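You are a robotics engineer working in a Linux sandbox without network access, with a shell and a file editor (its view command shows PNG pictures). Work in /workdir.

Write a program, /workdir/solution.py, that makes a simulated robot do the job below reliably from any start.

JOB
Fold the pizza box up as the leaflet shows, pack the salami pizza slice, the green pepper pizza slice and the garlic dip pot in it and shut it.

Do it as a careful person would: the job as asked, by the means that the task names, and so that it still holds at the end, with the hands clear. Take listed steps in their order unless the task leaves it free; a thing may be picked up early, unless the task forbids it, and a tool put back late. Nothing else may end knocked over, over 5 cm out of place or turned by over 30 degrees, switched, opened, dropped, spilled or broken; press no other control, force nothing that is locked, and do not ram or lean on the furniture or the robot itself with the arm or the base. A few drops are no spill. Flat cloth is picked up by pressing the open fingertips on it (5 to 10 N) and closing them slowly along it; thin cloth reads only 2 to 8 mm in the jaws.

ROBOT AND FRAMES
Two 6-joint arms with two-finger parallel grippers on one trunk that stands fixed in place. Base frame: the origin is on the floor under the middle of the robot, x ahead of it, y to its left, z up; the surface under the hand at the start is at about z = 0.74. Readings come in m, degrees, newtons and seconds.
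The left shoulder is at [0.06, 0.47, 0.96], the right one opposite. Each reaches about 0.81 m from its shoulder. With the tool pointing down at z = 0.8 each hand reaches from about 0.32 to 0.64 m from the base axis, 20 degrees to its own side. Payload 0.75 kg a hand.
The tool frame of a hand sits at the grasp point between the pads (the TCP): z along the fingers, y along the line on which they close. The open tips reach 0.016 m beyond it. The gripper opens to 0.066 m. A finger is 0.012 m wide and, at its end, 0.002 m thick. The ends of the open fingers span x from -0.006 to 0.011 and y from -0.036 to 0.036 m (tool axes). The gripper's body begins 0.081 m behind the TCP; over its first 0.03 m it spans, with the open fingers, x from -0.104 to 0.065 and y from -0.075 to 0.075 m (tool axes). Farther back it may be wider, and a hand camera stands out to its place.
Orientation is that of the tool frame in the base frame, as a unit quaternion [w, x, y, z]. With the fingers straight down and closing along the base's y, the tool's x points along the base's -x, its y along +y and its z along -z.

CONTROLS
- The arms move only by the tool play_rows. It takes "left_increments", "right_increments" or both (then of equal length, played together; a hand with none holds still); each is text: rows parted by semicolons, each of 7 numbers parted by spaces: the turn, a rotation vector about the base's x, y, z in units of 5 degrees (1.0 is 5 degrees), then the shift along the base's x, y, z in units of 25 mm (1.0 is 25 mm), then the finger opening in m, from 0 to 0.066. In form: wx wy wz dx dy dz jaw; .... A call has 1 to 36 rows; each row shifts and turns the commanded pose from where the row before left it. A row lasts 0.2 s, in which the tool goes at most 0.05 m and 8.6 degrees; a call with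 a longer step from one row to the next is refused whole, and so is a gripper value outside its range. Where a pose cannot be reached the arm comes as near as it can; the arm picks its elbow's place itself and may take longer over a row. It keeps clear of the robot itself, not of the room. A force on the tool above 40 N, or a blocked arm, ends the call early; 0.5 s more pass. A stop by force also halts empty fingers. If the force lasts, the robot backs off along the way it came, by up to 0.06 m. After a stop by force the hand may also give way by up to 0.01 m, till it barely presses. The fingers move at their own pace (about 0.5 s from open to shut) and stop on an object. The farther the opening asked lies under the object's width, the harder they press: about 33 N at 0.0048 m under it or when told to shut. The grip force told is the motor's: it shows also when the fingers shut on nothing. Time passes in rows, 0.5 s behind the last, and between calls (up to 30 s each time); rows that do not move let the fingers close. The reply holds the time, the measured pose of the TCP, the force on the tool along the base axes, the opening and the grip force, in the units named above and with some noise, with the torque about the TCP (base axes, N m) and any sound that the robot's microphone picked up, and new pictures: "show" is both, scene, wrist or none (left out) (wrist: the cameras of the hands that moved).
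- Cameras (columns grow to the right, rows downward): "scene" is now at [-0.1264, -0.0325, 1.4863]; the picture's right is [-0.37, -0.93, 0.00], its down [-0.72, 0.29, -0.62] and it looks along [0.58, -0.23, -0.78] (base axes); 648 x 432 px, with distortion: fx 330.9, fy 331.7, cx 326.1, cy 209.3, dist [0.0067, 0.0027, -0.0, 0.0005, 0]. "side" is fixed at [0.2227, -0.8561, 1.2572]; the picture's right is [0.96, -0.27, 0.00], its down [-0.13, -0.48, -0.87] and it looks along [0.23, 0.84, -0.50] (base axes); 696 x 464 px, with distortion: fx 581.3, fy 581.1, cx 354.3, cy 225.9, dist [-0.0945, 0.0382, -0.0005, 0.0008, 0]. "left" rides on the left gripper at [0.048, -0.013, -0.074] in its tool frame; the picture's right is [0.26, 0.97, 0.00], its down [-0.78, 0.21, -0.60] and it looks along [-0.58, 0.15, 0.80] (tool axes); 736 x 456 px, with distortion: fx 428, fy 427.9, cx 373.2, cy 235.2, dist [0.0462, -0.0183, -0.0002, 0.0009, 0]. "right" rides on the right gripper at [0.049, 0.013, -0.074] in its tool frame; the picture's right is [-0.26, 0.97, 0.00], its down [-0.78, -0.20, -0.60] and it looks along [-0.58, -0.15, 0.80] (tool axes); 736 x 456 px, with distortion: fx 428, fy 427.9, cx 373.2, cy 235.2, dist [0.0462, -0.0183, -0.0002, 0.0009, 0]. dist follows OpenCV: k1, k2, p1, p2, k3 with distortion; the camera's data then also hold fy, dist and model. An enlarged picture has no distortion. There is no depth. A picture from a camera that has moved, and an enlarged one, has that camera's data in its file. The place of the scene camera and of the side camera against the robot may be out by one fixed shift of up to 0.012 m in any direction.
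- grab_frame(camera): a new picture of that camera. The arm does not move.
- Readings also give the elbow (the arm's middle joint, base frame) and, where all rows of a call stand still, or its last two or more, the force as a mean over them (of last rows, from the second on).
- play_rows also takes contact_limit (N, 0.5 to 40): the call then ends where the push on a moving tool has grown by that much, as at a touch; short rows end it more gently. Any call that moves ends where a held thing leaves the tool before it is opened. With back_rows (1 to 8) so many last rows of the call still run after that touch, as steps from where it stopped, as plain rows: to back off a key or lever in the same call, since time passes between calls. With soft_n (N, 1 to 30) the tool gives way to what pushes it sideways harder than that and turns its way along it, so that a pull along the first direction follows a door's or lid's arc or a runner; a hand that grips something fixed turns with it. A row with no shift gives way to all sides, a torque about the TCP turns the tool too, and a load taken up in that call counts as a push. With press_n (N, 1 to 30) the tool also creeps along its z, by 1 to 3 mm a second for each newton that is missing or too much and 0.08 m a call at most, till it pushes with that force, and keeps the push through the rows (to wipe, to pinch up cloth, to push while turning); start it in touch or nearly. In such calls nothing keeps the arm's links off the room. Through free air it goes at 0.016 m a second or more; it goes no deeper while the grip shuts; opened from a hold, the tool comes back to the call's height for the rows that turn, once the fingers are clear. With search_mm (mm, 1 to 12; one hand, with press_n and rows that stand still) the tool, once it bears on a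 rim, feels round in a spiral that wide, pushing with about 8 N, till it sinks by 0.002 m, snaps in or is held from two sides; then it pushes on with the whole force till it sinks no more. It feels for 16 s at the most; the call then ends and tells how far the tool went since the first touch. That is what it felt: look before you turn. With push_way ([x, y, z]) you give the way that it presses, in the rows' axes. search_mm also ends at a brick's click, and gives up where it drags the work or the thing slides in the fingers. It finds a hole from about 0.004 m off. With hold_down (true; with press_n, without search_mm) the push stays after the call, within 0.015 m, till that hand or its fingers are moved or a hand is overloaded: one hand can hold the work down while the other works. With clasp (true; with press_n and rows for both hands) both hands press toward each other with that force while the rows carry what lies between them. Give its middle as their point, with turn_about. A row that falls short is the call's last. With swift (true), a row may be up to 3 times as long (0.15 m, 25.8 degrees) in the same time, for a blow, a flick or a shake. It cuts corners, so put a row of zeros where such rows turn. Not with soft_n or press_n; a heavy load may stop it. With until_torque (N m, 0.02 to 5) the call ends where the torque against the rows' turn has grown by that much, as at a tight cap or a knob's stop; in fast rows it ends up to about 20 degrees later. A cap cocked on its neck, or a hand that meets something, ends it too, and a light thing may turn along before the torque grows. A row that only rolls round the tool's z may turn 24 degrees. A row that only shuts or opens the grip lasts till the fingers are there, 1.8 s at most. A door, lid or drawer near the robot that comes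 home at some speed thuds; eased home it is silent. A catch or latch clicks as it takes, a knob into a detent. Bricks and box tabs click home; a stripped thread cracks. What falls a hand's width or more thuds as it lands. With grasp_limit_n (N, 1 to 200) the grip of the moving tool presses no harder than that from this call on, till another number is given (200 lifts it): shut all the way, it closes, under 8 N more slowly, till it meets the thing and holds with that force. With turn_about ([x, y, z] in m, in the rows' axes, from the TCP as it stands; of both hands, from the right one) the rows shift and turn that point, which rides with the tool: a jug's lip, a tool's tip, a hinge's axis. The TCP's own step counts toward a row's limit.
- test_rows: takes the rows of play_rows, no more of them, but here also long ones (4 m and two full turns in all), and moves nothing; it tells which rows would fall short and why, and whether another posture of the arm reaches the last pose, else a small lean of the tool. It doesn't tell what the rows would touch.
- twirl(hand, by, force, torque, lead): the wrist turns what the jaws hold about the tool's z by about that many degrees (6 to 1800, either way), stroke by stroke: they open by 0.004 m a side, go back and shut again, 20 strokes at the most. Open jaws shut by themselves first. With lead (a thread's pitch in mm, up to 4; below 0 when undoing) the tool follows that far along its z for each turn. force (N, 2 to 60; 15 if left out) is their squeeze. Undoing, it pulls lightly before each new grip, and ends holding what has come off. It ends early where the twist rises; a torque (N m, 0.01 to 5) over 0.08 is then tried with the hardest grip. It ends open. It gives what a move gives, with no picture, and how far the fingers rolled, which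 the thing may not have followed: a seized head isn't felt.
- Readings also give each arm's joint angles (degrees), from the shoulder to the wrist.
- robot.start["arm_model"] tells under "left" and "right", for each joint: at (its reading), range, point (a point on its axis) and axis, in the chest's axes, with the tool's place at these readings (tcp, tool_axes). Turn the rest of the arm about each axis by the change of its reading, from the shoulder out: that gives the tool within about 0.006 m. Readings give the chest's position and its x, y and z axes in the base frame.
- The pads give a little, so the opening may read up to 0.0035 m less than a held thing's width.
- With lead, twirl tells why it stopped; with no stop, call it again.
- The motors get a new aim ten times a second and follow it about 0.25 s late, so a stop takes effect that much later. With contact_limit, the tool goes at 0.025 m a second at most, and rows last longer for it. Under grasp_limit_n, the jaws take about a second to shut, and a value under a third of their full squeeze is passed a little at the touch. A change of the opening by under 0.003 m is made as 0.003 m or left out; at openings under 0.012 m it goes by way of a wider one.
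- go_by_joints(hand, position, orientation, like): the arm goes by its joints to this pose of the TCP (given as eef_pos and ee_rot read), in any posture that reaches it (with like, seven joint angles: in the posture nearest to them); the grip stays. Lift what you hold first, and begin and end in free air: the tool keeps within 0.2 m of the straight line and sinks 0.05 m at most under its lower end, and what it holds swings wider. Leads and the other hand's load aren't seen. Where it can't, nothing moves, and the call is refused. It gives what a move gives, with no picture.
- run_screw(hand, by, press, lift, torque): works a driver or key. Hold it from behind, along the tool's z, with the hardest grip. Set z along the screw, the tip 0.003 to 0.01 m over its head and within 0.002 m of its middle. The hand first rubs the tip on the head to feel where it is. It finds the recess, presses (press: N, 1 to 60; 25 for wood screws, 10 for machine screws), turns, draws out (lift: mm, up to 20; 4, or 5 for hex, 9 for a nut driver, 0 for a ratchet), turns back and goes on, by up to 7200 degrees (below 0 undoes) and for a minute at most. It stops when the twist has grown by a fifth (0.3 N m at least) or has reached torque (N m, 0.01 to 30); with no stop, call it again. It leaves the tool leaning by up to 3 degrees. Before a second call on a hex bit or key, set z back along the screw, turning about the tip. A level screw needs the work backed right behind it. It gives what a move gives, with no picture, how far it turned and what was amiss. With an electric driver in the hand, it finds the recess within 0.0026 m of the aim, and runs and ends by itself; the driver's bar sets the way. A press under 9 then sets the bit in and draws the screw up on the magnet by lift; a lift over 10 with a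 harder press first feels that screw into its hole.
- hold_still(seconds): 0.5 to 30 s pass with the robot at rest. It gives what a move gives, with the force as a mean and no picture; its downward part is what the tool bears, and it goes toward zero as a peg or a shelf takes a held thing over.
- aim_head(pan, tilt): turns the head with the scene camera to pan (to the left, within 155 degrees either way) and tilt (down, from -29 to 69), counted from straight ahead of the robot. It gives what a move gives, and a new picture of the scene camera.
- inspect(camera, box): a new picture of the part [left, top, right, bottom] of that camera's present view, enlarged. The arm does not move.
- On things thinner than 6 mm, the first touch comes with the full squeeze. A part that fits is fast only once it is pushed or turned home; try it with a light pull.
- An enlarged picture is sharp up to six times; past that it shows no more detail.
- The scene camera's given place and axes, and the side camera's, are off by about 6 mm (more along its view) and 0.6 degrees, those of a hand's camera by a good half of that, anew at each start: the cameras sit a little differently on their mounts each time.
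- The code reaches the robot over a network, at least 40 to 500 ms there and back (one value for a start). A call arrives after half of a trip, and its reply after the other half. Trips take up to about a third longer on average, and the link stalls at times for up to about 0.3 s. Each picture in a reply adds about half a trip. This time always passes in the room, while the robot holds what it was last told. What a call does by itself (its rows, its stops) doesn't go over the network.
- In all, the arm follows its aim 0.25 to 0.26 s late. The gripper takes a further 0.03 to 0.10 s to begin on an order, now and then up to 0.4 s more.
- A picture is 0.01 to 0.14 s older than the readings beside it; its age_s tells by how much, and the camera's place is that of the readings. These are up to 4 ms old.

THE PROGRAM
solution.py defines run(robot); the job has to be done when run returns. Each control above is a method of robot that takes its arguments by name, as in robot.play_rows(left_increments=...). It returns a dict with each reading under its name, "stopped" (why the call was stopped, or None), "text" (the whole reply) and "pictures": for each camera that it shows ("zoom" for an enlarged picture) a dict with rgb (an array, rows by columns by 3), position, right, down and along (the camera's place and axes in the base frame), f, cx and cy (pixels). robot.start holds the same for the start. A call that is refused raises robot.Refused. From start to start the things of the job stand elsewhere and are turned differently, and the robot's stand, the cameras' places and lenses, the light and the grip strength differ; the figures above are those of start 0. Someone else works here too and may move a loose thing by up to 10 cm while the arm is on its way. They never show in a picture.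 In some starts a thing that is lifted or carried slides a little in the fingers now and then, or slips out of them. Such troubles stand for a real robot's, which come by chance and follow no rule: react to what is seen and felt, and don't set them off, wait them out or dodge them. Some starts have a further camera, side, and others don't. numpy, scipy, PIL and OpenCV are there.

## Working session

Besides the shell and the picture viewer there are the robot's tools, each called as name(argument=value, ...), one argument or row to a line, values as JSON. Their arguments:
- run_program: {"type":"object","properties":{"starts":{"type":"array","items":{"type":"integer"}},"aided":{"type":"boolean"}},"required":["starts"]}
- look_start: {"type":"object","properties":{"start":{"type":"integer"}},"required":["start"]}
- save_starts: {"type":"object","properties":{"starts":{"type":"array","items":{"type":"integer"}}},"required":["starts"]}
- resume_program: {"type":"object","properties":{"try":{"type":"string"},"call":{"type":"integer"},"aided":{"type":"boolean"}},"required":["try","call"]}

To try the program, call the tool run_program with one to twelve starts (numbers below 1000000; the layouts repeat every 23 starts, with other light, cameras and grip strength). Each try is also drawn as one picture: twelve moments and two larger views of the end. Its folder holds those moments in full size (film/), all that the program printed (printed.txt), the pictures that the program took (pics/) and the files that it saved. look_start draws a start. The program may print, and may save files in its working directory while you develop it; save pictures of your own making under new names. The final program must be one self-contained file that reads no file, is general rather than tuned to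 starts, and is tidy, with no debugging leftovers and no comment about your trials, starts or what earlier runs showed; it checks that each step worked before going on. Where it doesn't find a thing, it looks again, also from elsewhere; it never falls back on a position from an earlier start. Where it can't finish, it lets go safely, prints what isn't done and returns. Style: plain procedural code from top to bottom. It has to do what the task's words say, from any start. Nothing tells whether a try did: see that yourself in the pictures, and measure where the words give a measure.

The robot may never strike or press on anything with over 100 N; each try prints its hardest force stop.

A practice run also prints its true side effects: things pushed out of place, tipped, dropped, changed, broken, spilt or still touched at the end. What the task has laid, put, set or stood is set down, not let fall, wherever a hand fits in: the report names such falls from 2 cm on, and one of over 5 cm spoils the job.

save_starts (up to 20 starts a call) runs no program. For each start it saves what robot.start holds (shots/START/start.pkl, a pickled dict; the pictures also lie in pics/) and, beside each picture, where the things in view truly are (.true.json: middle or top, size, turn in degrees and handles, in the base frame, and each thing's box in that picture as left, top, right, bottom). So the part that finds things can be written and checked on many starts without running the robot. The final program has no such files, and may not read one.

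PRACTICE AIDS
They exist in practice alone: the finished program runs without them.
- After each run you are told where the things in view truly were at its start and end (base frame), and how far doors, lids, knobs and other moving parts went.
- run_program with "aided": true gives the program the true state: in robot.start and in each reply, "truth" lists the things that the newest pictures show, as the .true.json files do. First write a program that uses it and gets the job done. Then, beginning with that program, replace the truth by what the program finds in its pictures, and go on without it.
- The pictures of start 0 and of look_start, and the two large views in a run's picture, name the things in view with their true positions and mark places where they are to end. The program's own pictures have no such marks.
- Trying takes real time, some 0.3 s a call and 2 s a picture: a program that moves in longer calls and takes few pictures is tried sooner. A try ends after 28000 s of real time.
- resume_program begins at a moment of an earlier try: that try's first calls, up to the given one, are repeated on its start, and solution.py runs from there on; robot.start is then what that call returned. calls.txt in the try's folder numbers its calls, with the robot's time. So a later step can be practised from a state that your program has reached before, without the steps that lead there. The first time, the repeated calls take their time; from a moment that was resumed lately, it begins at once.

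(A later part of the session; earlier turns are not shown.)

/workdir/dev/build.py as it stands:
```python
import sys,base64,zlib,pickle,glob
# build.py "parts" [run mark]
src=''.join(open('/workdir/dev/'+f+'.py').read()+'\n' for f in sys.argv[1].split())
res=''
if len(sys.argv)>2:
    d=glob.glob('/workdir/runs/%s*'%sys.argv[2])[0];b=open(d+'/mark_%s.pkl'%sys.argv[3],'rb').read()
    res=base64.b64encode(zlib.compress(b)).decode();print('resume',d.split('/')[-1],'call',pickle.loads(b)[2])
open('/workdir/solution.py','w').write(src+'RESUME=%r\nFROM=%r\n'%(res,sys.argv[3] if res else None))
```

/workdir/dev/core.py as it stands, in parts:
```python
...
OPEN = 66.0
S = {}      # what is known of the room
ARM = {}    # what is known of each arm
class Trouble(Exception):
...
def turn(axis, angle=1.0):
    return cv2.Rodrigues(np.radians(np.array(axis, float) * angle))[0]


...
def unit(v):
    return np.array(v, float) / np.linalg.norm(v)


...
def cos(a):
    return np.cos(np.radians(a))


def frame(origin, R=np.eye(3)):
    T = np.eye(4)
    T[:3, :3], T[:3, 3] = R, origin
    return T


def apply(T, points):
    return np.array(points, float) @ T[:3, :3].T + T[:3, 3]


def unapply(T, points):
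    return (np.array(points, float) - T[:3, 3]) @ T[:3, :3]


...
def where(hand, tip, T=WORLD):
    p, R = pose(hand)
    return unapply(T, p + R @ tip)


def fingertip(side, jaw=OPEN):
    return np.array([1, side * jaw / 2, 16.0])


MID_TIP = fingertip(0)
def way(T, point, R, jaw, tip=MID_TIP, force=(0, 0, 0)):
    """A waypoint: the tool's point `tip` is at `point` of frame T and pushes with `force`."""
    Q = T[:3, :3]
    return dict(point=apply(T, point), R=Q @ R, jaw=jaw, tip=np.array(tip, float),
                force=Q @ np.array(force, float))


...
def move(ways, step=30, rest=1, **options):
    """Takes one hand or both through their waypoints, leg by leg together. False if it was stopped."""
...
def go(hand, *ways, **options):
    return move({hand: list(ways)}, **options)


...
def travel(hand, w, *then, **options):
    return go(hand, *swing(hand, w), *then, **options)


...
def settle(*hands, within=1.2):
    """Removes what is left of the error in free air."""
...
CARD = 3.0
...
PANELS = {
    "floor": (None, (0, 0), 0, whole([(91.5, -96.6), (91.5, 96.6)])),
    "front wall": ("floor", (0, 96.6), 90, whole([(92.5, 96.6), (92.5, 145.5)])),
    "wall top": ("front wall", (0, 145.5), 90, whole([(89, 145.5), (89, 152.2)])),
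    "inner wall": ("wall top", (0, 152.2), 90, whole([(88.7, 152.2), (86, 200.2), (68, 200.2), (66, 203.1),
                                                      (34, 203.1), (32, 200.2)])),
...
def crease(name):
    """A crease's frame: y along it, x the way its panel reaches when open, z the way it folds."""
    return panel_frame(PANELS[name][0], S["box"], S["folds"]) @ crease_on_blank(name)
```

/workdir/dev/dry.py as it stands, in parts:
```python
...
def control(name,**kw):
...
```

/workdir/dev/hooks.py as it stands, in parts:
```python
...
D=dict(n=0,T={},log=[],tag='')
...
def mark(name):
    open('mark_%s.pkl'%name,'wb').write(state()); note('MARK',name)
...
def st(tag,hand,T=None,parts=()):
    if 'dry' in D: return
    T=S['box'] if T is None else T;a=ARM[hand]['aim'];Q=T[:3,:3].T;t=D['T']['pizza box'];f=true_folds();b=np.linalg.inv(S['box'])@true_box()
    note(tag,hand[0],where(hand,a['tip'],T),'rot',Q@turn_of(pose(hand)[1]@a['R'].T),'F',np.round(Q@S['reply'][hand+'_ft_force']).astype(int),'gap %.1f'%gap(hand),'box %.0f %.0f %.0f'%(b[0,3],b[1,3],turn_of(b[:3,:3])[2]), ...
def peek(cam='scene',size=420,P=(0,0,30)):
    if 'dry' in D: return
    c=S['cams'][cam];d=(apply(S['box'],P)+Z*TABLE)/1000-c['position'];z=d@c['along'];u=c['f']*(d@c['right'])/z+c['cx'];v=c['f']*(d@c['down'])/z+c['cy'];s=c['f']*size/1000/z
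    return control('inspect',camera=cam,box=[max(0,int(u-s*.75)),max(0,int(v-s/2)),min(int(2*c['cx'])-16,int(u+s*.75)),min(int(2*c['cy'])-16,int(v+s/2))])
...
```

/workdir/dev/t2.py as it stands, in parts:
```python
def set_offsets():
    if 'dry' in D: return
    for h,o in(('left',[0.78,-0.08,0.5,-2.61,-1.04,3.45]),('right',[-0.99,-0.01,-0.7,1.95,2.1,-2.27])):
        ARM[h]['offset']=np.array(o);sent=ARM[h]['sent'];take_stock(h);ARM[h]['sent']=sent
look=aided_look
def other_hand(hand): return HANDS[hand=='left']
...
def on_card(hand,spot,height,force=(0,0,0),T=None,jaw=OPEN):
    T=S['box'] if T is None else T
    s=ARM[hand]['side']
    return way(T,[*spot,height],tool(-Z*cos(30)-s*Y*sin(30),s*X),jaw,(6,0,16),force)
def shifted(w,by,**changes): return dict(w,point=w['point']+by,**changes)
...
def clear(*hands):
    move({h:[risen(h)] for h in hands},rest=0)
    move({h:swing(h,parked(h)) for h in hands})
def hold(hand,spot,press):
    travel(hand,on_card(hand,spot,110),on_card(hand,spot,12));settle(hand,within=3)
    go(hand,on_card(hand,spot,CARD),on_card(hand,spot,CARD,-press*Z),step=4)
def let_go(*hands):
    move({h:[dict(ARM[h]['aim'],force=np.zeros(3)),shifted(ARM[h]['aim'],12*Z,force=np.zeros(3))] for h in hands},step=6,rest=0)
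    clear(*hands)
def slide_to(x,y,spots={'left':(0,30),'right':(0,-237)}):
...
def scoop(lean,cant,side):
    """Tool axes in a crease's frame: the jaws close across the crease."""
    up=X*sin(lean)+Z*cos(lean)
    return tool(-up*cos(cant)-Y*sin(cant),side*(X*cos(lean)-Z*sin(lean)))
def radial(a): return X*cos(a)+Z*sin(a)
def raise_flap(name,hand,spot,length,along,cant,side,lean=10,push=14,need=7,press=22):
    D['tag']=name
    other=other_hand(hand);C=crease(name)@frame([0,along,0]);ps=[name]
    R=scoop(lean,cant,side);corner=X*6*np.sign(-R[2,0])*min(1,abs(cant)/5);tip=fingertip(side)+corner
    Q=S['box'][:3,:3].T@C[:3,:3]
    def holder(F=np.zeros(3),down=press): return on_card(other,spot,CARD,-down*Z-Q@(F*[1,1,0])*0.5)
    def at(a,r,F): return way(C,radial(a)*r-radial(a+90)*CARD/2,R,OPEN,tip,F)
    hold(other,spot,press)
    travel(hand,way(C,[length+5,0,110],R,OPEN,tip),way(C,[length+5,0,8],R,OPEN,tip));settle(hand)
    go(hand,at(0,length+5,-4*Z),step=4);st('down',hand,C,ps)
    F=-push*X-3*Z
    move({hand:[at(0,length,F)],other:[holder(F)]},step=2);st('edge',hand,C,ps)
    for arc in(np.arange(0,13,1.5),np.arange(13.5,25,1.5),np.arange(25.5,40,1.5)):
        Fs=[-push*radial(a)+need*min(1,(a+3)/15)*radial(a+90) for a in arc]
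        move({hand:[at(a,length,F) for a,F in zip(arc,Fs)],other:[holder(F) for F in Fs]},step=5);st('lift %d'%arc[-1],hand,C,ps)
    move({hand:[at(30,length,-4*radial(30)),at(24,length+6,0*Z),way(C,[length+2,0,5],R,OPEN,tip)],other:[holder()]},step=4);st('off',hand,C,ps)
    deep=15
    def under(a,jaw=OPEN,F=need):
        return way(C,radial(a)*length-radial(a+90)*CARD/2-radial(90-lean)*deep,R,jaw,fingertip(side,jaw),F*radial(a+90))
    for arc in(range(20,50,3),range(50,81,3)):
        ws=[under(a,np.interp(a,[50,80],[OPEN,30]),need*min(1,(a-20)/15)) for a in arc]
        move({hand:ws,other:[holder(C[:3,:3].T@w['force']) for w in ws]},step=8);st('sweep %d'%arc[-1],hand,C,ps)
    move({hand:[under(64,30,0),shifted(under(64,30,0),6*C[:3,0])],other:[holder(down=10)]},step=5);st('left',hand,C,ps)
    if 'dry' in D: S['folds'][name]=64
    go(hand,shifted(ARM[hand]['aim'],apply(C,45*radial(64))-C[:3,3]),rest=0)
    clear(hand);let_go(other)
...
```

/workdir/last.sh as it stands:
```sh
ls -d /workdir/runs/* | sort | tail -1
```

resume_program(
  try="013_start15",
  call=54,
  aided=true,
)

```text
start 15: the program ran to its end; ended at 270 s after 23 calls; force stops 0; side effects: pizza box is still touched; picture: runs/014_start15/film.png
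truly, at the start (base frame, m): pizza box middle [0.431, 0.124, 0.741], turned 178.0 degrees; salami pizza slice middle [0.611, -0.359, 0.762], turned 92.0 degrees; pizza box inside top [0.431, 0.122, 0.743], turned 178.0 degrees; green pepper pizza slice middle [0.526, -0.368, 0.762], turned 101.0 degrees; garlic dip pot middle [0.439, -0.378, 0.763], turned -83.0 degrees; pizza board middle [0.526, -0.368, 0.746], turned -83.0 degrees; pizza box right back ear middle [0.311, 0.007, 0.741], turned to 0.0 degrees (shut 90.0, open 0.0); pizza box right side middle [0.315, 0.127, 0.741], turned to 0.0 degrees (shut 90.0, open 0.0); pizza box back wall middle [0.427, 0.003, 0.741], turned to -0.0 degrees (shut 90.0, open 0.0); pizza box lid flap middle [0.421, -0.225, 0.741], turned to 0.0 degrees (shut 90.0, open 0.0); pizza box right lid wing middle [0.318, -0.114, 0.741], turned to 0.0 degrees (shut 90.0, open 0.0); pizza box lid middle [0.424, -0.113, 0.741], turned to 0.0 degrees (shut 90.0, open 0.0); pizza box right front ear middle [0.319, 0.25, 0.741], turned to -0.0 degrees (shut 90.0, open 0.0); pizza box left back ear middle [0.543, 0.0, 0.741], turned to 0.0 degrees (shut 90.0, open 0.0); pizza box left side middle [0.547, 0.12, 0.741], turned to 0.0 degrees (shut 90.0, open 0.0); pizza box front wall middle [0.435, 0.245, 0.741], turned to -0.0 degrees (shut 90.0, open 0.0)
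truly, at the end (base frame, m): pizza box middle [0.383, 0.123, 0.741], turned -177.0 degrees; salami pizza slice middle [0.611, -0.359, 0.762], turned 92.0 degrees; pizza box inside top [0.383, 0.121, 0.743], turned -177.0 degrees; green pepper pizza slice middle [0.526, -0.368, 0.762], turned 101.0 degrees; garlic dip pot middle [0.439, -0.378, 0.763], turned -83.0 degrees; pizza box left side middle [0.476, 0.127, 0.766], turned to 85.9 degrees (shut 90.0, open 0.0); pizza box back wall middle [0.389, 0.002, 0.741], turned to 0.0 degrees (shut 90.0, open 0.0); pizza box left front ear middle [0.476, 0.249, 0.766], turned to -11.6 degrees (shut 90.0, open 0.0); pizza box right side middle [0.267, 0.117, 0.742], turned to 0.1 degrees (shut 90.0, open 0.0); pizza box right back ear middle [0.273, -0.003, 0.742], turned to 0.0 degrees (shut 90.0, open 0.0); pizza box front wall middle [0.377, 0.244, 0.742], turned to 0.0 degrees (shut 90.0, open 0.0); pizza box left back ear middle [0.488, 0.007, 0.766], turned to -11.6 degrees (shut 90.0, open 0.0); pizza box wall top middle [0.376, 0.272, 0.742], turned to -0.0 degrees (shut 90.0, open 0.0); pizza box inner wall middle [0.375, 0.299, 0.742], turned to -0.0 degrees (shut 90.0, open 0.0); pizza box lid middle [0.394, -0.114, 0.741], turned to -0.0 degrees (shut 90.0, open 0.0); pizza box right front ear middle [0.261, 0.24, 0.742], turned to 0.0 degrees (shut 90.0, open 0.0)
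truly, parts that move: pizza box right back ear turns from 90 (shut) to 0 (open) degrees: 0 at the start, 0 to 0 on the way, 0 at the end; pizza box right side turns from 90 (shut) to 0 (open) degrees: 0 at the start, 0 to 9.8 on the way, 0.1 at the end; pizza box back wall turns from 90 (shut) to 0 (open) degrees: -0 at the start, -0 to -0 on the way, 0 at the end; pizza box lid flap turns from 90 (shut) to 0 (open) degrees: 0 at the start, 0 to 0 on the way, 0 at the end; pizza box right lid wing turns from 90 (shut) to 0 (open) degrees: 0 at the start, 0 to 0 on the way, 0 at the end; pizza box lid turns from 90 (shut) to 0 (open) degrees: 0 at the start, 0 to 0 on the way, -0 at the end; pizza box right front ear turns from 90 (shut) to 0 (open) degrees: -0 at the start, -0 to -0 on the way, 0 at the end; pizza box left back ear turns from 90 (shut) to 0 (open) degrees: 0 at the start, -24.6 to 0 on the way, -11.6 at the end
```

```bash
cd /workdir; d=$(./last.sh); head -50 $d/log.txt | cut -c1-150
```

```text
54 MARK walls
61 top 100 l [-4.6  1.4 49.4] rot [-0.7 -0.   0.1] F [ 9  4 16] gap 29.8 box -1 1 0  95.7
62 back l [45.8  1.2 14.3] rot [-0.1 -0.7  0.3] F [-3  3  5] gap 30.7 box -1 1 0  16.6
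63 later l [45.3  2.4 12.8] rot [ 0.  -0.5  0.3] F [1 2 4] gap 30.4 box -2 2 0  14.7
64 top 100 l [-2.4  2.4 49.7] rot [-0.6 -0.2 -0. ] F [11  2 15] gap 29.8 box -2 2 0  91.5
65 held l [-4.5  2.1 49.4] rot [-0.5  0.  -0.1] F [ 8  4 16] gap 29.5 box -2 2 0  94.4
66 back l [45.4  2.2 12.3] rot [ 0.  -0.7  0.1] F [-4  3  4] gap 30.7 box -2 2 0  14.3
67 later l [45.1  2.5 11.7] rot [ 0.  -0.5  0.1] F [-1  1  5] gap 30.4 box -2 2 0  13.4
68 top 120 l [-30.4  -2.   32.1] rot [ 0.6  1.3 -1.4] F [5 1 6] gap 29.8 box -2 2 0  134.2
69 back l [29.2 -0.3  2.9] rot [ 0.7  1.3 -1. ] F [-13   5   4] gap 29.8 box -2 2 0  67.3
70 top 140 l [-28.   -0.5  24.5] rot [ 0.  -0.2 -0.6] F [18 -6  3] gap 31.0 box -2 2 0  139.5
71 back l [17.6 -1.7 17.8] rot [ 1.   1.4 -0.8] F [-11   6   3] gap 29.8 box -2 2 0  78.5
72 top 140 l [-28.8   0.3  24.7] rot [ 0.1  0.  -0.5] F [18 -7  3] gap 31.0 box -2 2 0  139.8
73 held l [-30.1   1.   24.1] rot [ 0.2 -0.  -0.5] F [14 -4  3] gap 31.3 box -3 3 1  141.3
74 back l [ 9.4 -1.6 23.5] rot [ 0.7  1.3 -1.1] F [-13   6   2] gap 29.8 box -3 3 1  84.2
75 top 160 l [-30.2   0.1  20.9] rot [-0.2 -0.4 -0.1] F [ 9 -1 20] gap 29.8 box -3 3 1  145.9
76 back l [ 5.7 -1.2 25.1] rot [ 1.   1.1 -0.9] F [-11   5   3] gap 29.8 box -3 3 1  85.9
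77 later l [ 7.8 -1.4 25.4] rot [ 0.8  1.  -0.8] F [-6  3  3] gap 29.8 box -3 3 1  85.9
77 MARK end
77 END {'far side': 85.9, 'far front ear': -11.6, 'far back ear': -11.6}
```

```bash
cd /workdir/dev; python3 - <<'E'
s=open('t2.py').read()
s=s[:s.index("def raise_flap(")]+'''def holding(hand,spot,press,against=np.zeros(3)):
    """The holder's waypoint; it meets most of the level push of the other hand."""
    return on_card(hand,spot,CARD,-press*Z-0.8*(S['box'][:3,:3].T@against)*[1,1,0])
def work(hand,ways,spot,press=22,**options):
    other=other_hand(hand)
    return move({hand:ways,other:[holding(other,spot,press,w['force']) for w in ways]},**options)
def prise(name,hand,spot,C,edge,top,cant,side,push,need):
    """Pushes a fingertip against a flat panel's cut edge and carries the edge up by friction."""
    ps=[name]
    R=turn(Z,-6*np.sign(cant))@scoop(10,cant,side);tip=fingertip(side)-X*6*np.sign(R[2,0])*(cant!=0)
    aim=np.clip(0.4*unapply(C,apply(S['box'],[*spot,0]))[1]/140,-0.2,0.2)
    def at(point,F): return way(C,point,R,OPEN,tip,F)
    start=edge(0)+5*X
    travel(hand,at(start+110*Z,0*Z),at(start+10*Z,0*Z));settle(hand)
    go(hand,at(start,-4*Z),step=4);st('down',hand,C,ps)
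    work(hand,[at(edge(0),-push*(X-aim*Y)-3*Z)],spot,step=2);st('edge',hand,C,ps)
    ok=True
    for arc in np.array_split(np.arange(0,top+1,1.5),4):
        ws=[]
        for a in arc:
            out=unit(edge(a)+Z*CARD/2);ws.append(at(edge(a),-push*(out-aim*Y)+need*min(1,(a+3)/15)*np.cross(out,Y)))
        work(hand,ws,spot,step=5);st('lift %d'%arc[-1],hand,C,ps)
        if np.linalg.norm(where(hand,tip,C)[[0,2]])<np.linalg.norm(edge(arc[-1]))-12: raise Trouble('slip')
    control('hold_still',seconds=1)
    work(hand,[at(edge(top*0.7),-4*unit(edge(top*0.7))),at(edge(top*0.5)+7*X,0*Z),at(edge(0)+3*X+6*Z,0*Z)],spot,step=4);st('off',hand,C,ps)
def fold_flap(name,hand,spot,length,lift_at,sweep_at,cant,side,top,push=14,need=7):
    D['tag']=name;ps=[name]
    other=other_hand(hand)
    hold(other,spot,22)
    prise(name,hand,spot,crease(name)@frame([0,lift_at,0]),lambda a:radial(a)*length-radial(a+90)*CARD/2,39,cant,side,push,need)
    C=crease(name)@frame([0,sweep_at,0]);R=scoop(10,cant,side)
    def under(a,F=0,off=0):
        p=radial(a)*length-radial(min(a,80) if a>80 else 80)*0
        p=radial(a)*length-radial(80)*13 if a<80 else radial(a)*(length-13)
        jaw=np.interp(a,[30,70],[OPEN,30])
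        return way(C,p-radial(a+90)*(CARD/2+off),R,jaw,fingertip(side,jaw),F*radial(a+90))
    go(hand,way(C,[length+4,0,4],R,OPEN,fingertip(side)))
    for arc in np.array_split(np.arange(21,top+1,3.),3):
        work(hand,[under(a,need*min(1.2,(a-20)/15)) for a in arc],spot,step=8);st('sweep %d'%arc[-1],hand,C,ps)
    work(hand,[under(top,12)],spot);control('hold_still',seconds=4);st('held',hand,C,ps)
    work(hand,[under(a,0,min(5,(top-a)/8)) for a in np.linspace(top-5,80,10)],spot,step=10);st('back',hand,C,ps)
    if 'dry' in D: S['folds'][name]=86
    clear(hand);let_go(other);st('end',hand,C,ps)
def push_ear(name,hand,over):
    D['tag']=name
    C=crease(name);up=np.sign(C[2,1])*Y
    R=C[:3,:3].T@on_card(hand,(0,0),0)['R']
    def at(a,height=3,off=0,F=0):
        n=radial(a+90)
        return way(C,radial(a)*36-n*(6+CARD/2+off)+up*height,R,0,MID_TIP,F*n)
    travel(hand,at(-15,85,8),at(-15,3,8));settle(hand,within=2)
    go(hand,*[at(a,F=2) for a in np.linspace(0,over,16)],step=8,rest=15,show='scene');st('pushed',hand,C,[name,PANELS[name][0]])
    go(hand,*[at(a,off=3) for a in np.linspace(over-15,85,5)],at(85,85,5),step=12);st('free',hand,C,[name,PANELS[name][0]])
    if 'dry' in D: S['folds'][name]=90
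def chain(a,top,inner,r=48):
    """A point on the inner wall's outer face, in the front crease's frame."""
    return 48.9*radial(a)+6.7*radial(a+top)+r*radial(a+top+inner)-radial(a+top+inner+90)*CARD/2
def roll_front():
    D['tag']='front';hand='left';spot=(0,-35);ps=['front wall','wall top','inner wall','far front ear','near front ear','far side','near side']
    C=crease('front wall')
    hold('right',spot,20)
    prise('front wall',hand,spot,C,lambda a:chain(a,min(a,15)/2,min(a,15)/2),33,0,1,9,3.5)
    def pusher(point,jaw,F,lean=45): return way(C,point,scoop(lean,0,1),jaw,fingertip(-1,jaw),F)
    go(hand,shifted(ARM[hand]['aim'],30*C[:3,0]+15*Z),pusher([125,0,20],0,0*Z),pusher([104,0,4],0,0*Z));st('under',hand,C,ps)
    ws=[]
    for a in np.arange(10,91,4):
        e=np.interp(a,[10,25],[0,7]);b=a+2*e
        p=chain(a,e,e)-15*radial(67) if b<67 else chain(a,e,e,33)
        ws.append(pusher(p,np.interp(a,[40,80],[0,56]),4*min(1,(a-10)/15)*radial(b+90)))
    work(hand,ws,spot,step=10,show='both');st('up',hand,C,ps);mark('x')
    for rolls in np.array_split(np.arange(20,181,5),8):
        ws=[]
        for r in rolls:
            top=min(90,r*0.6);p=chain(90,top,r-top,33);b=90+r
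            lean=np.interp(r,[90,170],[45,0]);jaw=np.clip((1.5-p[0])/cos(lean),9,56) if r>85 else 56
            ws.append(pusher(p,jaw,np.interp(r,[20,35,100,140],[5,10,10,0])*(radial(b+90)+0.3*radial(b))-np.interp(r,[100,140],[0,8])*X,lean))
        work(hand,ws,spot,step=6,show='both');st('roll %d'%r,hand,C,ps)
    def clamp(jaw,F): return way(C,[-3.3,0,16],scoop(0,0,1),jaw,MID_TIP,F)
    work(hand,[clamp(0,-8*X-3*Z)],spot,rest=5,show='both');st('clamp',hand,C,ps)
    work(hand,[clamp(0,0*X),clamp(30,0*X)],spot,rest=3,show='both');st('open',hand,C,ps)
    if 'dry' in D: S['folds'].update({'front wall':90,'wall top':90,'inner wall':90})
    clear(hand);let_go('right')
STEPS=[]
def step(f): STEPS.append(f);return f
@step
def begin():
    set_offsets()
    r=control('aim_head',pan=5,tilt=55)
    if 'dry' not in D: S['cams']['scene']={a:b for a,b in r['pictures']['scene'].items() if a!='rgb'}
    look()
@step
def near():
    fold_flap('near side','right',(12,20),49.1,35,60,25,1,146);look()
@step
def far():
    slide_to(380,115);look()
    fold_flap('far side','left',(-12,-35),49.1,20,45,20,-1,146);look();peek()
@step
def ears():
    hold('right',(0,-70),12)
    for n in('far front ear','near front ear'): push_ear(n,'left',158)
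    clear('left');let_go('right');look()
    hold('left',(0,70),12)
    for n in('far back ear','near back ear'): push_ear(n,'right',158)
    clear('right');let_go('left');look();peek()
@step
def front():
    roll_front();look();peek()
'''
open('t3.py','w').write(s)
E
python3 build.py "core hooks t3 main" && python3 dry.py | cut -c1-140
```

```text
near front ear push_ear 97 hh 117  | l tab 7 [  32   14  145   82   25 -135]
near front ear push_ear 98 hh 47  | l tab 8 [  37   21  130   67   26 -114]
far back ear push_ear 98 hh 47  | r lim 10 [ 47  60  50  26  51 -57]
far back ear push_ear 99 hh 48  | r lim 11 [ 44  43  65  27  53 -59]
near back ear push_ear 97 hh 115  | r tab 7 [ 60  32 107  46  20 -70]
near back ear push_ear 98 hh 47  | r tab 8 [ 59  42  85  31  30 -55]
front work 52 hh 86  | l tab 19 [ 16  23 124  72  46 -43]
front work 52 hh 8 
front work 52 hh 4 
front work 52 hh 7 
front work 52 hh 7 
front clear 23 hh 2 
```

```bash
cd /workdir; ls; ls dev; wc -l dev/*.py
```

```text
dev
geo.py
last.sh
m.png
mont.py
pics
runs
shots
solution.py
start0
summ.py
arm15.py
build.py
cal1.py
cal2.py
cal3.py
core.py
dry.py
e1.py
e2.py
e3.py
e4.py
e5.py
e6.py
grid.py
hooks.py
kin0.py
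lagfit.py
lib0.py
lib1.py
lib2.py
main.py
p2.py
plan.py
stiff.py
stiff2.py
stiff3.py
t1.py
t2.py
t3.py
tips.py
top.py
vis0.py
x1.py
    2 dev/arm15.py
    8 dev/build.py
   28 dev/cal1.py
   10 dev/cal2.py
   45 dev/cal3.py
  312 dev/core.py
   59 dev/dry.py
   19 dev/e1.py
   18 dev/e2.py
   25 dev/e3.py
   27 dev/e4.py
   30 dev/e5.py
   12 dev/e6.py
   14 dev/grid.py
   57 dev/hooks.py
   24 dev/kin0.py
   21 dev/lagfit.py
   61 dev/lib0.py
  119 dev/lib1.py
  131 dev/lib2.py
    5 dev/main.py
    7 dev/p2.py
   43 dev/plan.py
    7 dev/stiff.py
   15 dev/stiff2.py
   23 dev/stiff3.py
   63 dev/t1.py
  121 dev/t2.py
  154 dev/t3.py
   12 dev/tips.py
   12 dev/top.py
   43 dev/vis0.py
   19 dev/x1.py
 1546 total
```

```bash
cd /workdir/dev; cat core.py
```

```text
import cv2
import numpy as np
from scipy.optimize import least_squares
from scipy.spatial.transform import Rotation

# Lengths are in mm, angles in degrees, forces in N. Places are given in the
# table frame: the base frame, raised to the table's top.
TABLE = 740.0
HANDS = ("left", "right")
X, Y, Z = np.eye(3)
WORLD = np.eye(4)

JOINTS = [0, 1, 3, 4, 5, 6]
STIFFNESS = np.array([80, 250, 225, 38, 110, 20]) * 1000.0
FRICTION_LAG = np.array([0.18, 0.68, 0.45, 0.08, 0.1, 0.27])
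OPEN = 66.0

S = {}      # what is known of the room
ARM = {}    # what is known of each arm


class Trouble(Exception):
    pass


# ---------------------------------------------------------------- geometry

def turn(axis, angle=1.0):
    return cv2.Rodrigues(np.radians(np.array(axis, float) * angle))[0]


def turn_of(R):
    return np.degrees(Rotation.from_matrix(R).as_rotvec())


def unit(v):
    return np.array(v, float) / np.linalg.norm(v)


def sin(a):
    return np.sin(np.radians(a))


def cos(a):
    return np.cos(np.radians(a))


def frame(origin, R=np.eye(3)):
    T = np.eye(4)
    T[:3, :3], T[:3, 3] = R, origin
    return T


def apply(T, points):
    return np.array(points, float) @ T[:3, :3].T + T[:3, 3]


def unapply(T, points):
    return (np.array(points, float) - T[:3, 3]) @ T[:3, :3]


def tool(along, closing):
    z = unit(along)
    y = unit(closing - z * np.dot(closing, z))
    return np.array([np.cross(y, z), y, z]).T


# -------------------------------------------------------------------- arms

def kinematics(hand, q):
    """Place, axes and Jacobian (per radian) of the TCP at six joint angles."""
    model = ARM[hand]["model"]
    R, t, points, axes = np.eye(3), S["chest"], [], []
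    for angle, j in zip(q, JOINTS):
        axis, point = unit(model["axis"][j]), np.array(model["point"][j]) * 1000
        points.append(R @ point + t)
        axes.append(R @ axis)
        Q = turn(axis, angle - model["at"][j])
        R, t = R @ Q, t + R @ (point - Q @ point)
    p = R @ model["tcp"] * 1000 + t
    jacobian = np.vstack([np.cross(axes, p - np.array(points)).T, np.transpose(axes)])
    return p, R @ np.transpose(model["tool_axes"]), jacobian


def solve_joints(hand, p, R, q):
    weight = np.array([0.001] * 3 + [1] * 3)
    q = np.array(q, float)
    for _ in range(40):
        p1, R1, jacobian = kinematics(hand, q)
        miss = np.r_[p - p1, np.radians(turn_of(R @ R1.T))] * weight
        if np.abs(miss).max() < 5e-5:
            break
        J = jacobian * weight[:, None]
        step = np.degrees(np.linalg.solve(J.T @ J + 1e-4 * np.eye(6), J.T @ miss))
        q += step * min(1, 20 / np.abs(step).max())
        q[2] = max(q[2], 2)
    return q


def read_pose(hand):
    w, *v = S["reply"][hand + "_ee_rot"]
    p = np.array(S["reply"][hand + "_eef_pos"]) * 1000 - Z * TABLE
    return p, Rotation.from_quat([*v, w]).as_matrix()


def read_joints(hand):
    q = np.array(S["reply"][hand + "_joint angles"])[JOINTS]
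    return solve_joints(hand, *read_pose(hand), q)


def pose(hand):
    return kinematics(hand, read_joints(hand) + ARM[hand]["offset"])[:2]


def gap(hand):
    return S["reply"][hand + "_finger_gap"] * 1000


def where(hand, tip, T=WORLD):
    p, R = pose(hand)
    return unapply(T, p + R @ tip)


def fingertip(side, jaw=OPEN):
    return np.array([1, side * jaw / 2, 16.0])


MID_TIP = fingertip(0)


def way(T, point, R, jaw, tip=MID_TIP, force=(0, 0, 0)):
    """A waypoint: the tool's point `tip` is at `point` of frame T and pushes with `force`."""
    Q = T[:3, :3]
    return dict(point=apply(T, point), R=Q @ R, jaw=jaw, tip=np.array(tip, float),
                force=Q @ np.array(force, float))


def tcp_of(w):
    return w["point"] - w["R"] @ w["tip"]


def take_stock(hand):
    """Makes the pose that the hand has reached its aim."""
    arm = ARM[hand]
    arm["sent"] = read_pose(hand)
    arm["q"] = read_joints(hand) + arm["offset"]
    arm["bias"] = np.zeros(6)
    arm["aim"] = way(WORLD, *pose(hand), arm["aim"]["jaw"], np.zeros(3))


def between(a, b, share):
    mix = {k: a[k] + (b[k] - a[k]) * share for k in ("point", "jaw", "tip", "force")}
    return dict(mix, R=turn(turn_of(b["R"] @ a["R"].T), share) @ a["R"])


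def row_for(hand, w):
    """The row that brings the hand to w, allowing for the joints' friction, sag and give."""
    arm = ARM[hand]
    q = solve_joints(hand, tcp_of(w), w["R"], arm["q"])
    arm["drift"] = np.clip(arm["drift"] + (q - arm["q"]) / 0.1, -1, 1)
    arm["q"], arm["aim"] = q, w
    _, R, jacobian = kinematics(hand, q)
    sag = np.array([0, -0.55, -0.95, jacobian[3:, 3] @ np.cross(R[:, 2], Z), 0, 0])
    load = jacobian.T @ np.r_[w["force"], np.cross(R @ w["tip"], w["force"])]
    q = q - arm["offset"] + arm["bias"] + FRICTION_LAG * arm["drift"] + sag + np.degrees(load / STIFFNESS)
    p, R, _ = kinematics(hand, q)
    p0, R0 = arm["sent"]
    spin, shift = turn_of(R @ R0.T), p - p0
    spin *= 8.5 / max(8.5, np.linalg.norm(spin))
    shift *= 49 / max(49, np.linalg.norm(shift))
    arm["sent"] = (p0 + shift, turn(spin) @ R0)
    return " ".join("%.4f" % v for v in [*spin / 5, *shift / 25, np.clip(w["jaw"], 0, OPEN) / 1000])


def control(name, **arguments):
    reply = getattr(S["robot"], name)(**arguments)
    if "left_eef_pos" in reply:
        S["reply"] = reply
    return reply


def move(ways, step=30, rest=1, **options):
    """Takes one hand or both through their waypoints, leg by leg together. False if it was stopped."""
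    paths = {hand: [ARM[hand]["aim"]] for hand in ways}
    for leg in range(max(map(len, ways.values()))):
        ends, count = {}, 1
        for hand in ways:
            a, b = paths[hand][-1], ways[hand][min(leg, len(ways[hand]) - 1)]
            a = dict(a, point=tcp_of(a) + a["R"] @ b["tip"], tip=b["tip"]) \
                if np.linalg.norm(a["tip"] - b["tip"]) > abs(a["jaw"] - b["jaw"]) / 2 + 0.1 else a
            ends[hand] = a, b
            count = max(count, np.linalg.norm(b["point"] - a["point"]) / step,
                        np.linalg.norm(turn_of(b["R"] @ a["R"].T)) / min(7, step),
                        np.linalg.norm(b["force"] - a["force"]) / 4)
        count = int(np.ceil(count))
        for hand in ways:
            paths[hand] += [between(*ends[hand], (k + 1) / count) for k in range(count)]
    paths = {hand: path[1:] + path[-1:] * rest for hand, path in paths.items()}
    for first in range(0, max(map(len, paths.values())), 36):
        rows = {hand + "_increments": ";".join(row_for(hand, w) for w in path[first:first + 36])
                for hand, path in paths.items()}
        if control("play_rows", **rows, **options)["stopped"]:
            for hand in paths:
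                take_stock(hand)
            return False
    return True


def go(hand, *ways, **options):
    return move({hand: list(ways)}, **options)


def swing(hand, w):
    """Waypoints to w through free air, by the joints, so that the wrist stays within its range."""
    start = ARM[hand]["q"]
    end = solve_joints(hand, tcp_of(w), w["R"], [45, 20, 90, 0, 60, 0])
    end[5] = (end[5] + 180) % 360 - 180
    count = int(np.abs(end - start).max() / 20) + 1
    low = min(tcp_of(w)[2], tcp_of(ARM[hand]["aim"])[2])
    ways = []
    for k in range(1, count):
        p, R, _ = kinematics(hand, start + (end - start) * k / count)
        ways.append(way(WORLD, [p[0], p[1], max(p[2], low)], R, w["jaw"], np.zeros(3)))
    return ways + [w]


def travel(hand, w, *then, **options):
    return go(hand, *swing(hand, w), *then, **options)


def miss(hand):
    aim = ARM[hand]["aim"]
    return aim["point"] - where(hand, aim["tip"])


def settle(*hands, within=1.2):
    """Removes what is left of the error in free air."""
    for _ in range(3):
        hands = [hand for hand in hands if np.linalg.norm(miss(hand)) > within]
        if not hands:
            return
        for hand in hands:
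            arm = ARM[hand]
            q = read_joints(hand) + arm["offset"]
            arm["bias"] = 0.7 * arm["bias"] + np.clip(arm["q"] - q, -2, 2) * 0.7
            arm["q"] = q
        move({hand: [ARM[hand]["aim"]] for hand in hands}, rest=2)


def wake(robot):
    S.update(robot=robot, reply=robot.start)
    S["chest"] = np.array(robot.start["chest position"]) * 1000 - Z * TABLE
    for hand, side in zip(HANDS, (1, -1)):
        ARM[hand] = dict(model=robot.start["arm_model"][hand], side=side, offset=np.zeros(6),
                         drift=np.zeros(6), aim=dict(jaw=OPEN))
        take_stock(hand)
        ARM[hand]["sent"] = (read_pose(hand)[0] + [2.5, -1.5 * side, 7.5], tool(-Z, Y))


# --------------------------------------------------------------- the blank
# The box's frame has its origin on the table under the middle of the floor;
# x points to the far side wall, y to the front wall. A panel is given by its
# parent, a point on its crease, the way it reaches from there and its outline.

CARD = 3.0


def mirrored(outline):
    return [(-x, y) for x, y in outline[::-1]]


def whole(half):
    return half + mirrored(half)


PANELS = {
    "floor": (None, (0, 0), 0, whole([(91.5, -96.6), (91.5, 96.6)])),
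    "front wall": ("floor", (0, 96.6), 90, whole([(92.5, 96.6), (92.5, 145.5)])),
    "wall top": ("front wall", (0, 145.5), 90, whole([(89, 145.5), (89, 152.2)])),
    "inner wall": ("wall top", (0, 152.2), 90, whole([(88.7, 152.2), (86, 200.2), (68, 200.2), (66, 203.1),
                                                      (34, 203.1), (32, 200.2)])),
    "back wall": ("floor", (0, -96.6), -90, whole([(91.3, -145.6), (91.3, -96.6)])),
    "lid": ("back wall", (0, -145.6), -90, whole([(87, -328.8), (87, -145.6)])),
    "flap": ("lid", (0, -328.8), -90, whole([(70.5, -368.3), (81.5, -328.8)])),
}
for name, parent, (x, y), heading, outline in [
        ("side", "floor", (91.5, 0), 0, [(91.5, -93.6), (140.6, -93.6), (140.6, 93.6), (91.5, 93.6)]),
        ("front ear", "%s side", (117, 93.2), 90, [(95, 93.6), (138.8, 93.6), (138.8, 133), (128.5, 153.5), (95, 153.5)]),
        ("back ear", "%s side", (117, -93.2), -90, [(94.5, -149.3), (128.5, -149.3), (138.5, -130), (138.5, -93.6), (94.5, -93.6)]),
        ("wing", "lid", (87, -251), 0, [(87, -321), (128, -305.5), (128, -197), (118.5, -176), (109, -163), (101, -156.5),
                                        (95, -153.5), (87, -152)])]:
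    PANELS["far " + name] = (parent.replace("%s", "far"), (x, y), heading, outline)
    PANELS["near " + name] = (parent.replace("%s", "near"), (-x, y), 180 - heading, mirrored(outline))


def crease_on_blank(name):
    _, point, heading, _ = PANELS[name]
    return frame([*point, CARD / 2], turn(Z, heading))


def panel_frame(name, box, folds):
    """Takes points of the flat blank to where they are with the box and its folds as given."""
    if name == "floor":
        return box
    C = crease_on_blank(name)
    return panel_frame(PANELS[name][0], box, folds) @ C @ frame([0, 0, 0], turn(Y, -folds[name])) @ np.linalg.inv(C)


def crease(name):
    """A crease's frame: y along it, x the way its panel reaches when open, z the way it folds."""
    return panel_frame(PANELS[name][0], S["box"], S["folds"]) @ crease_on_blank(name)
```

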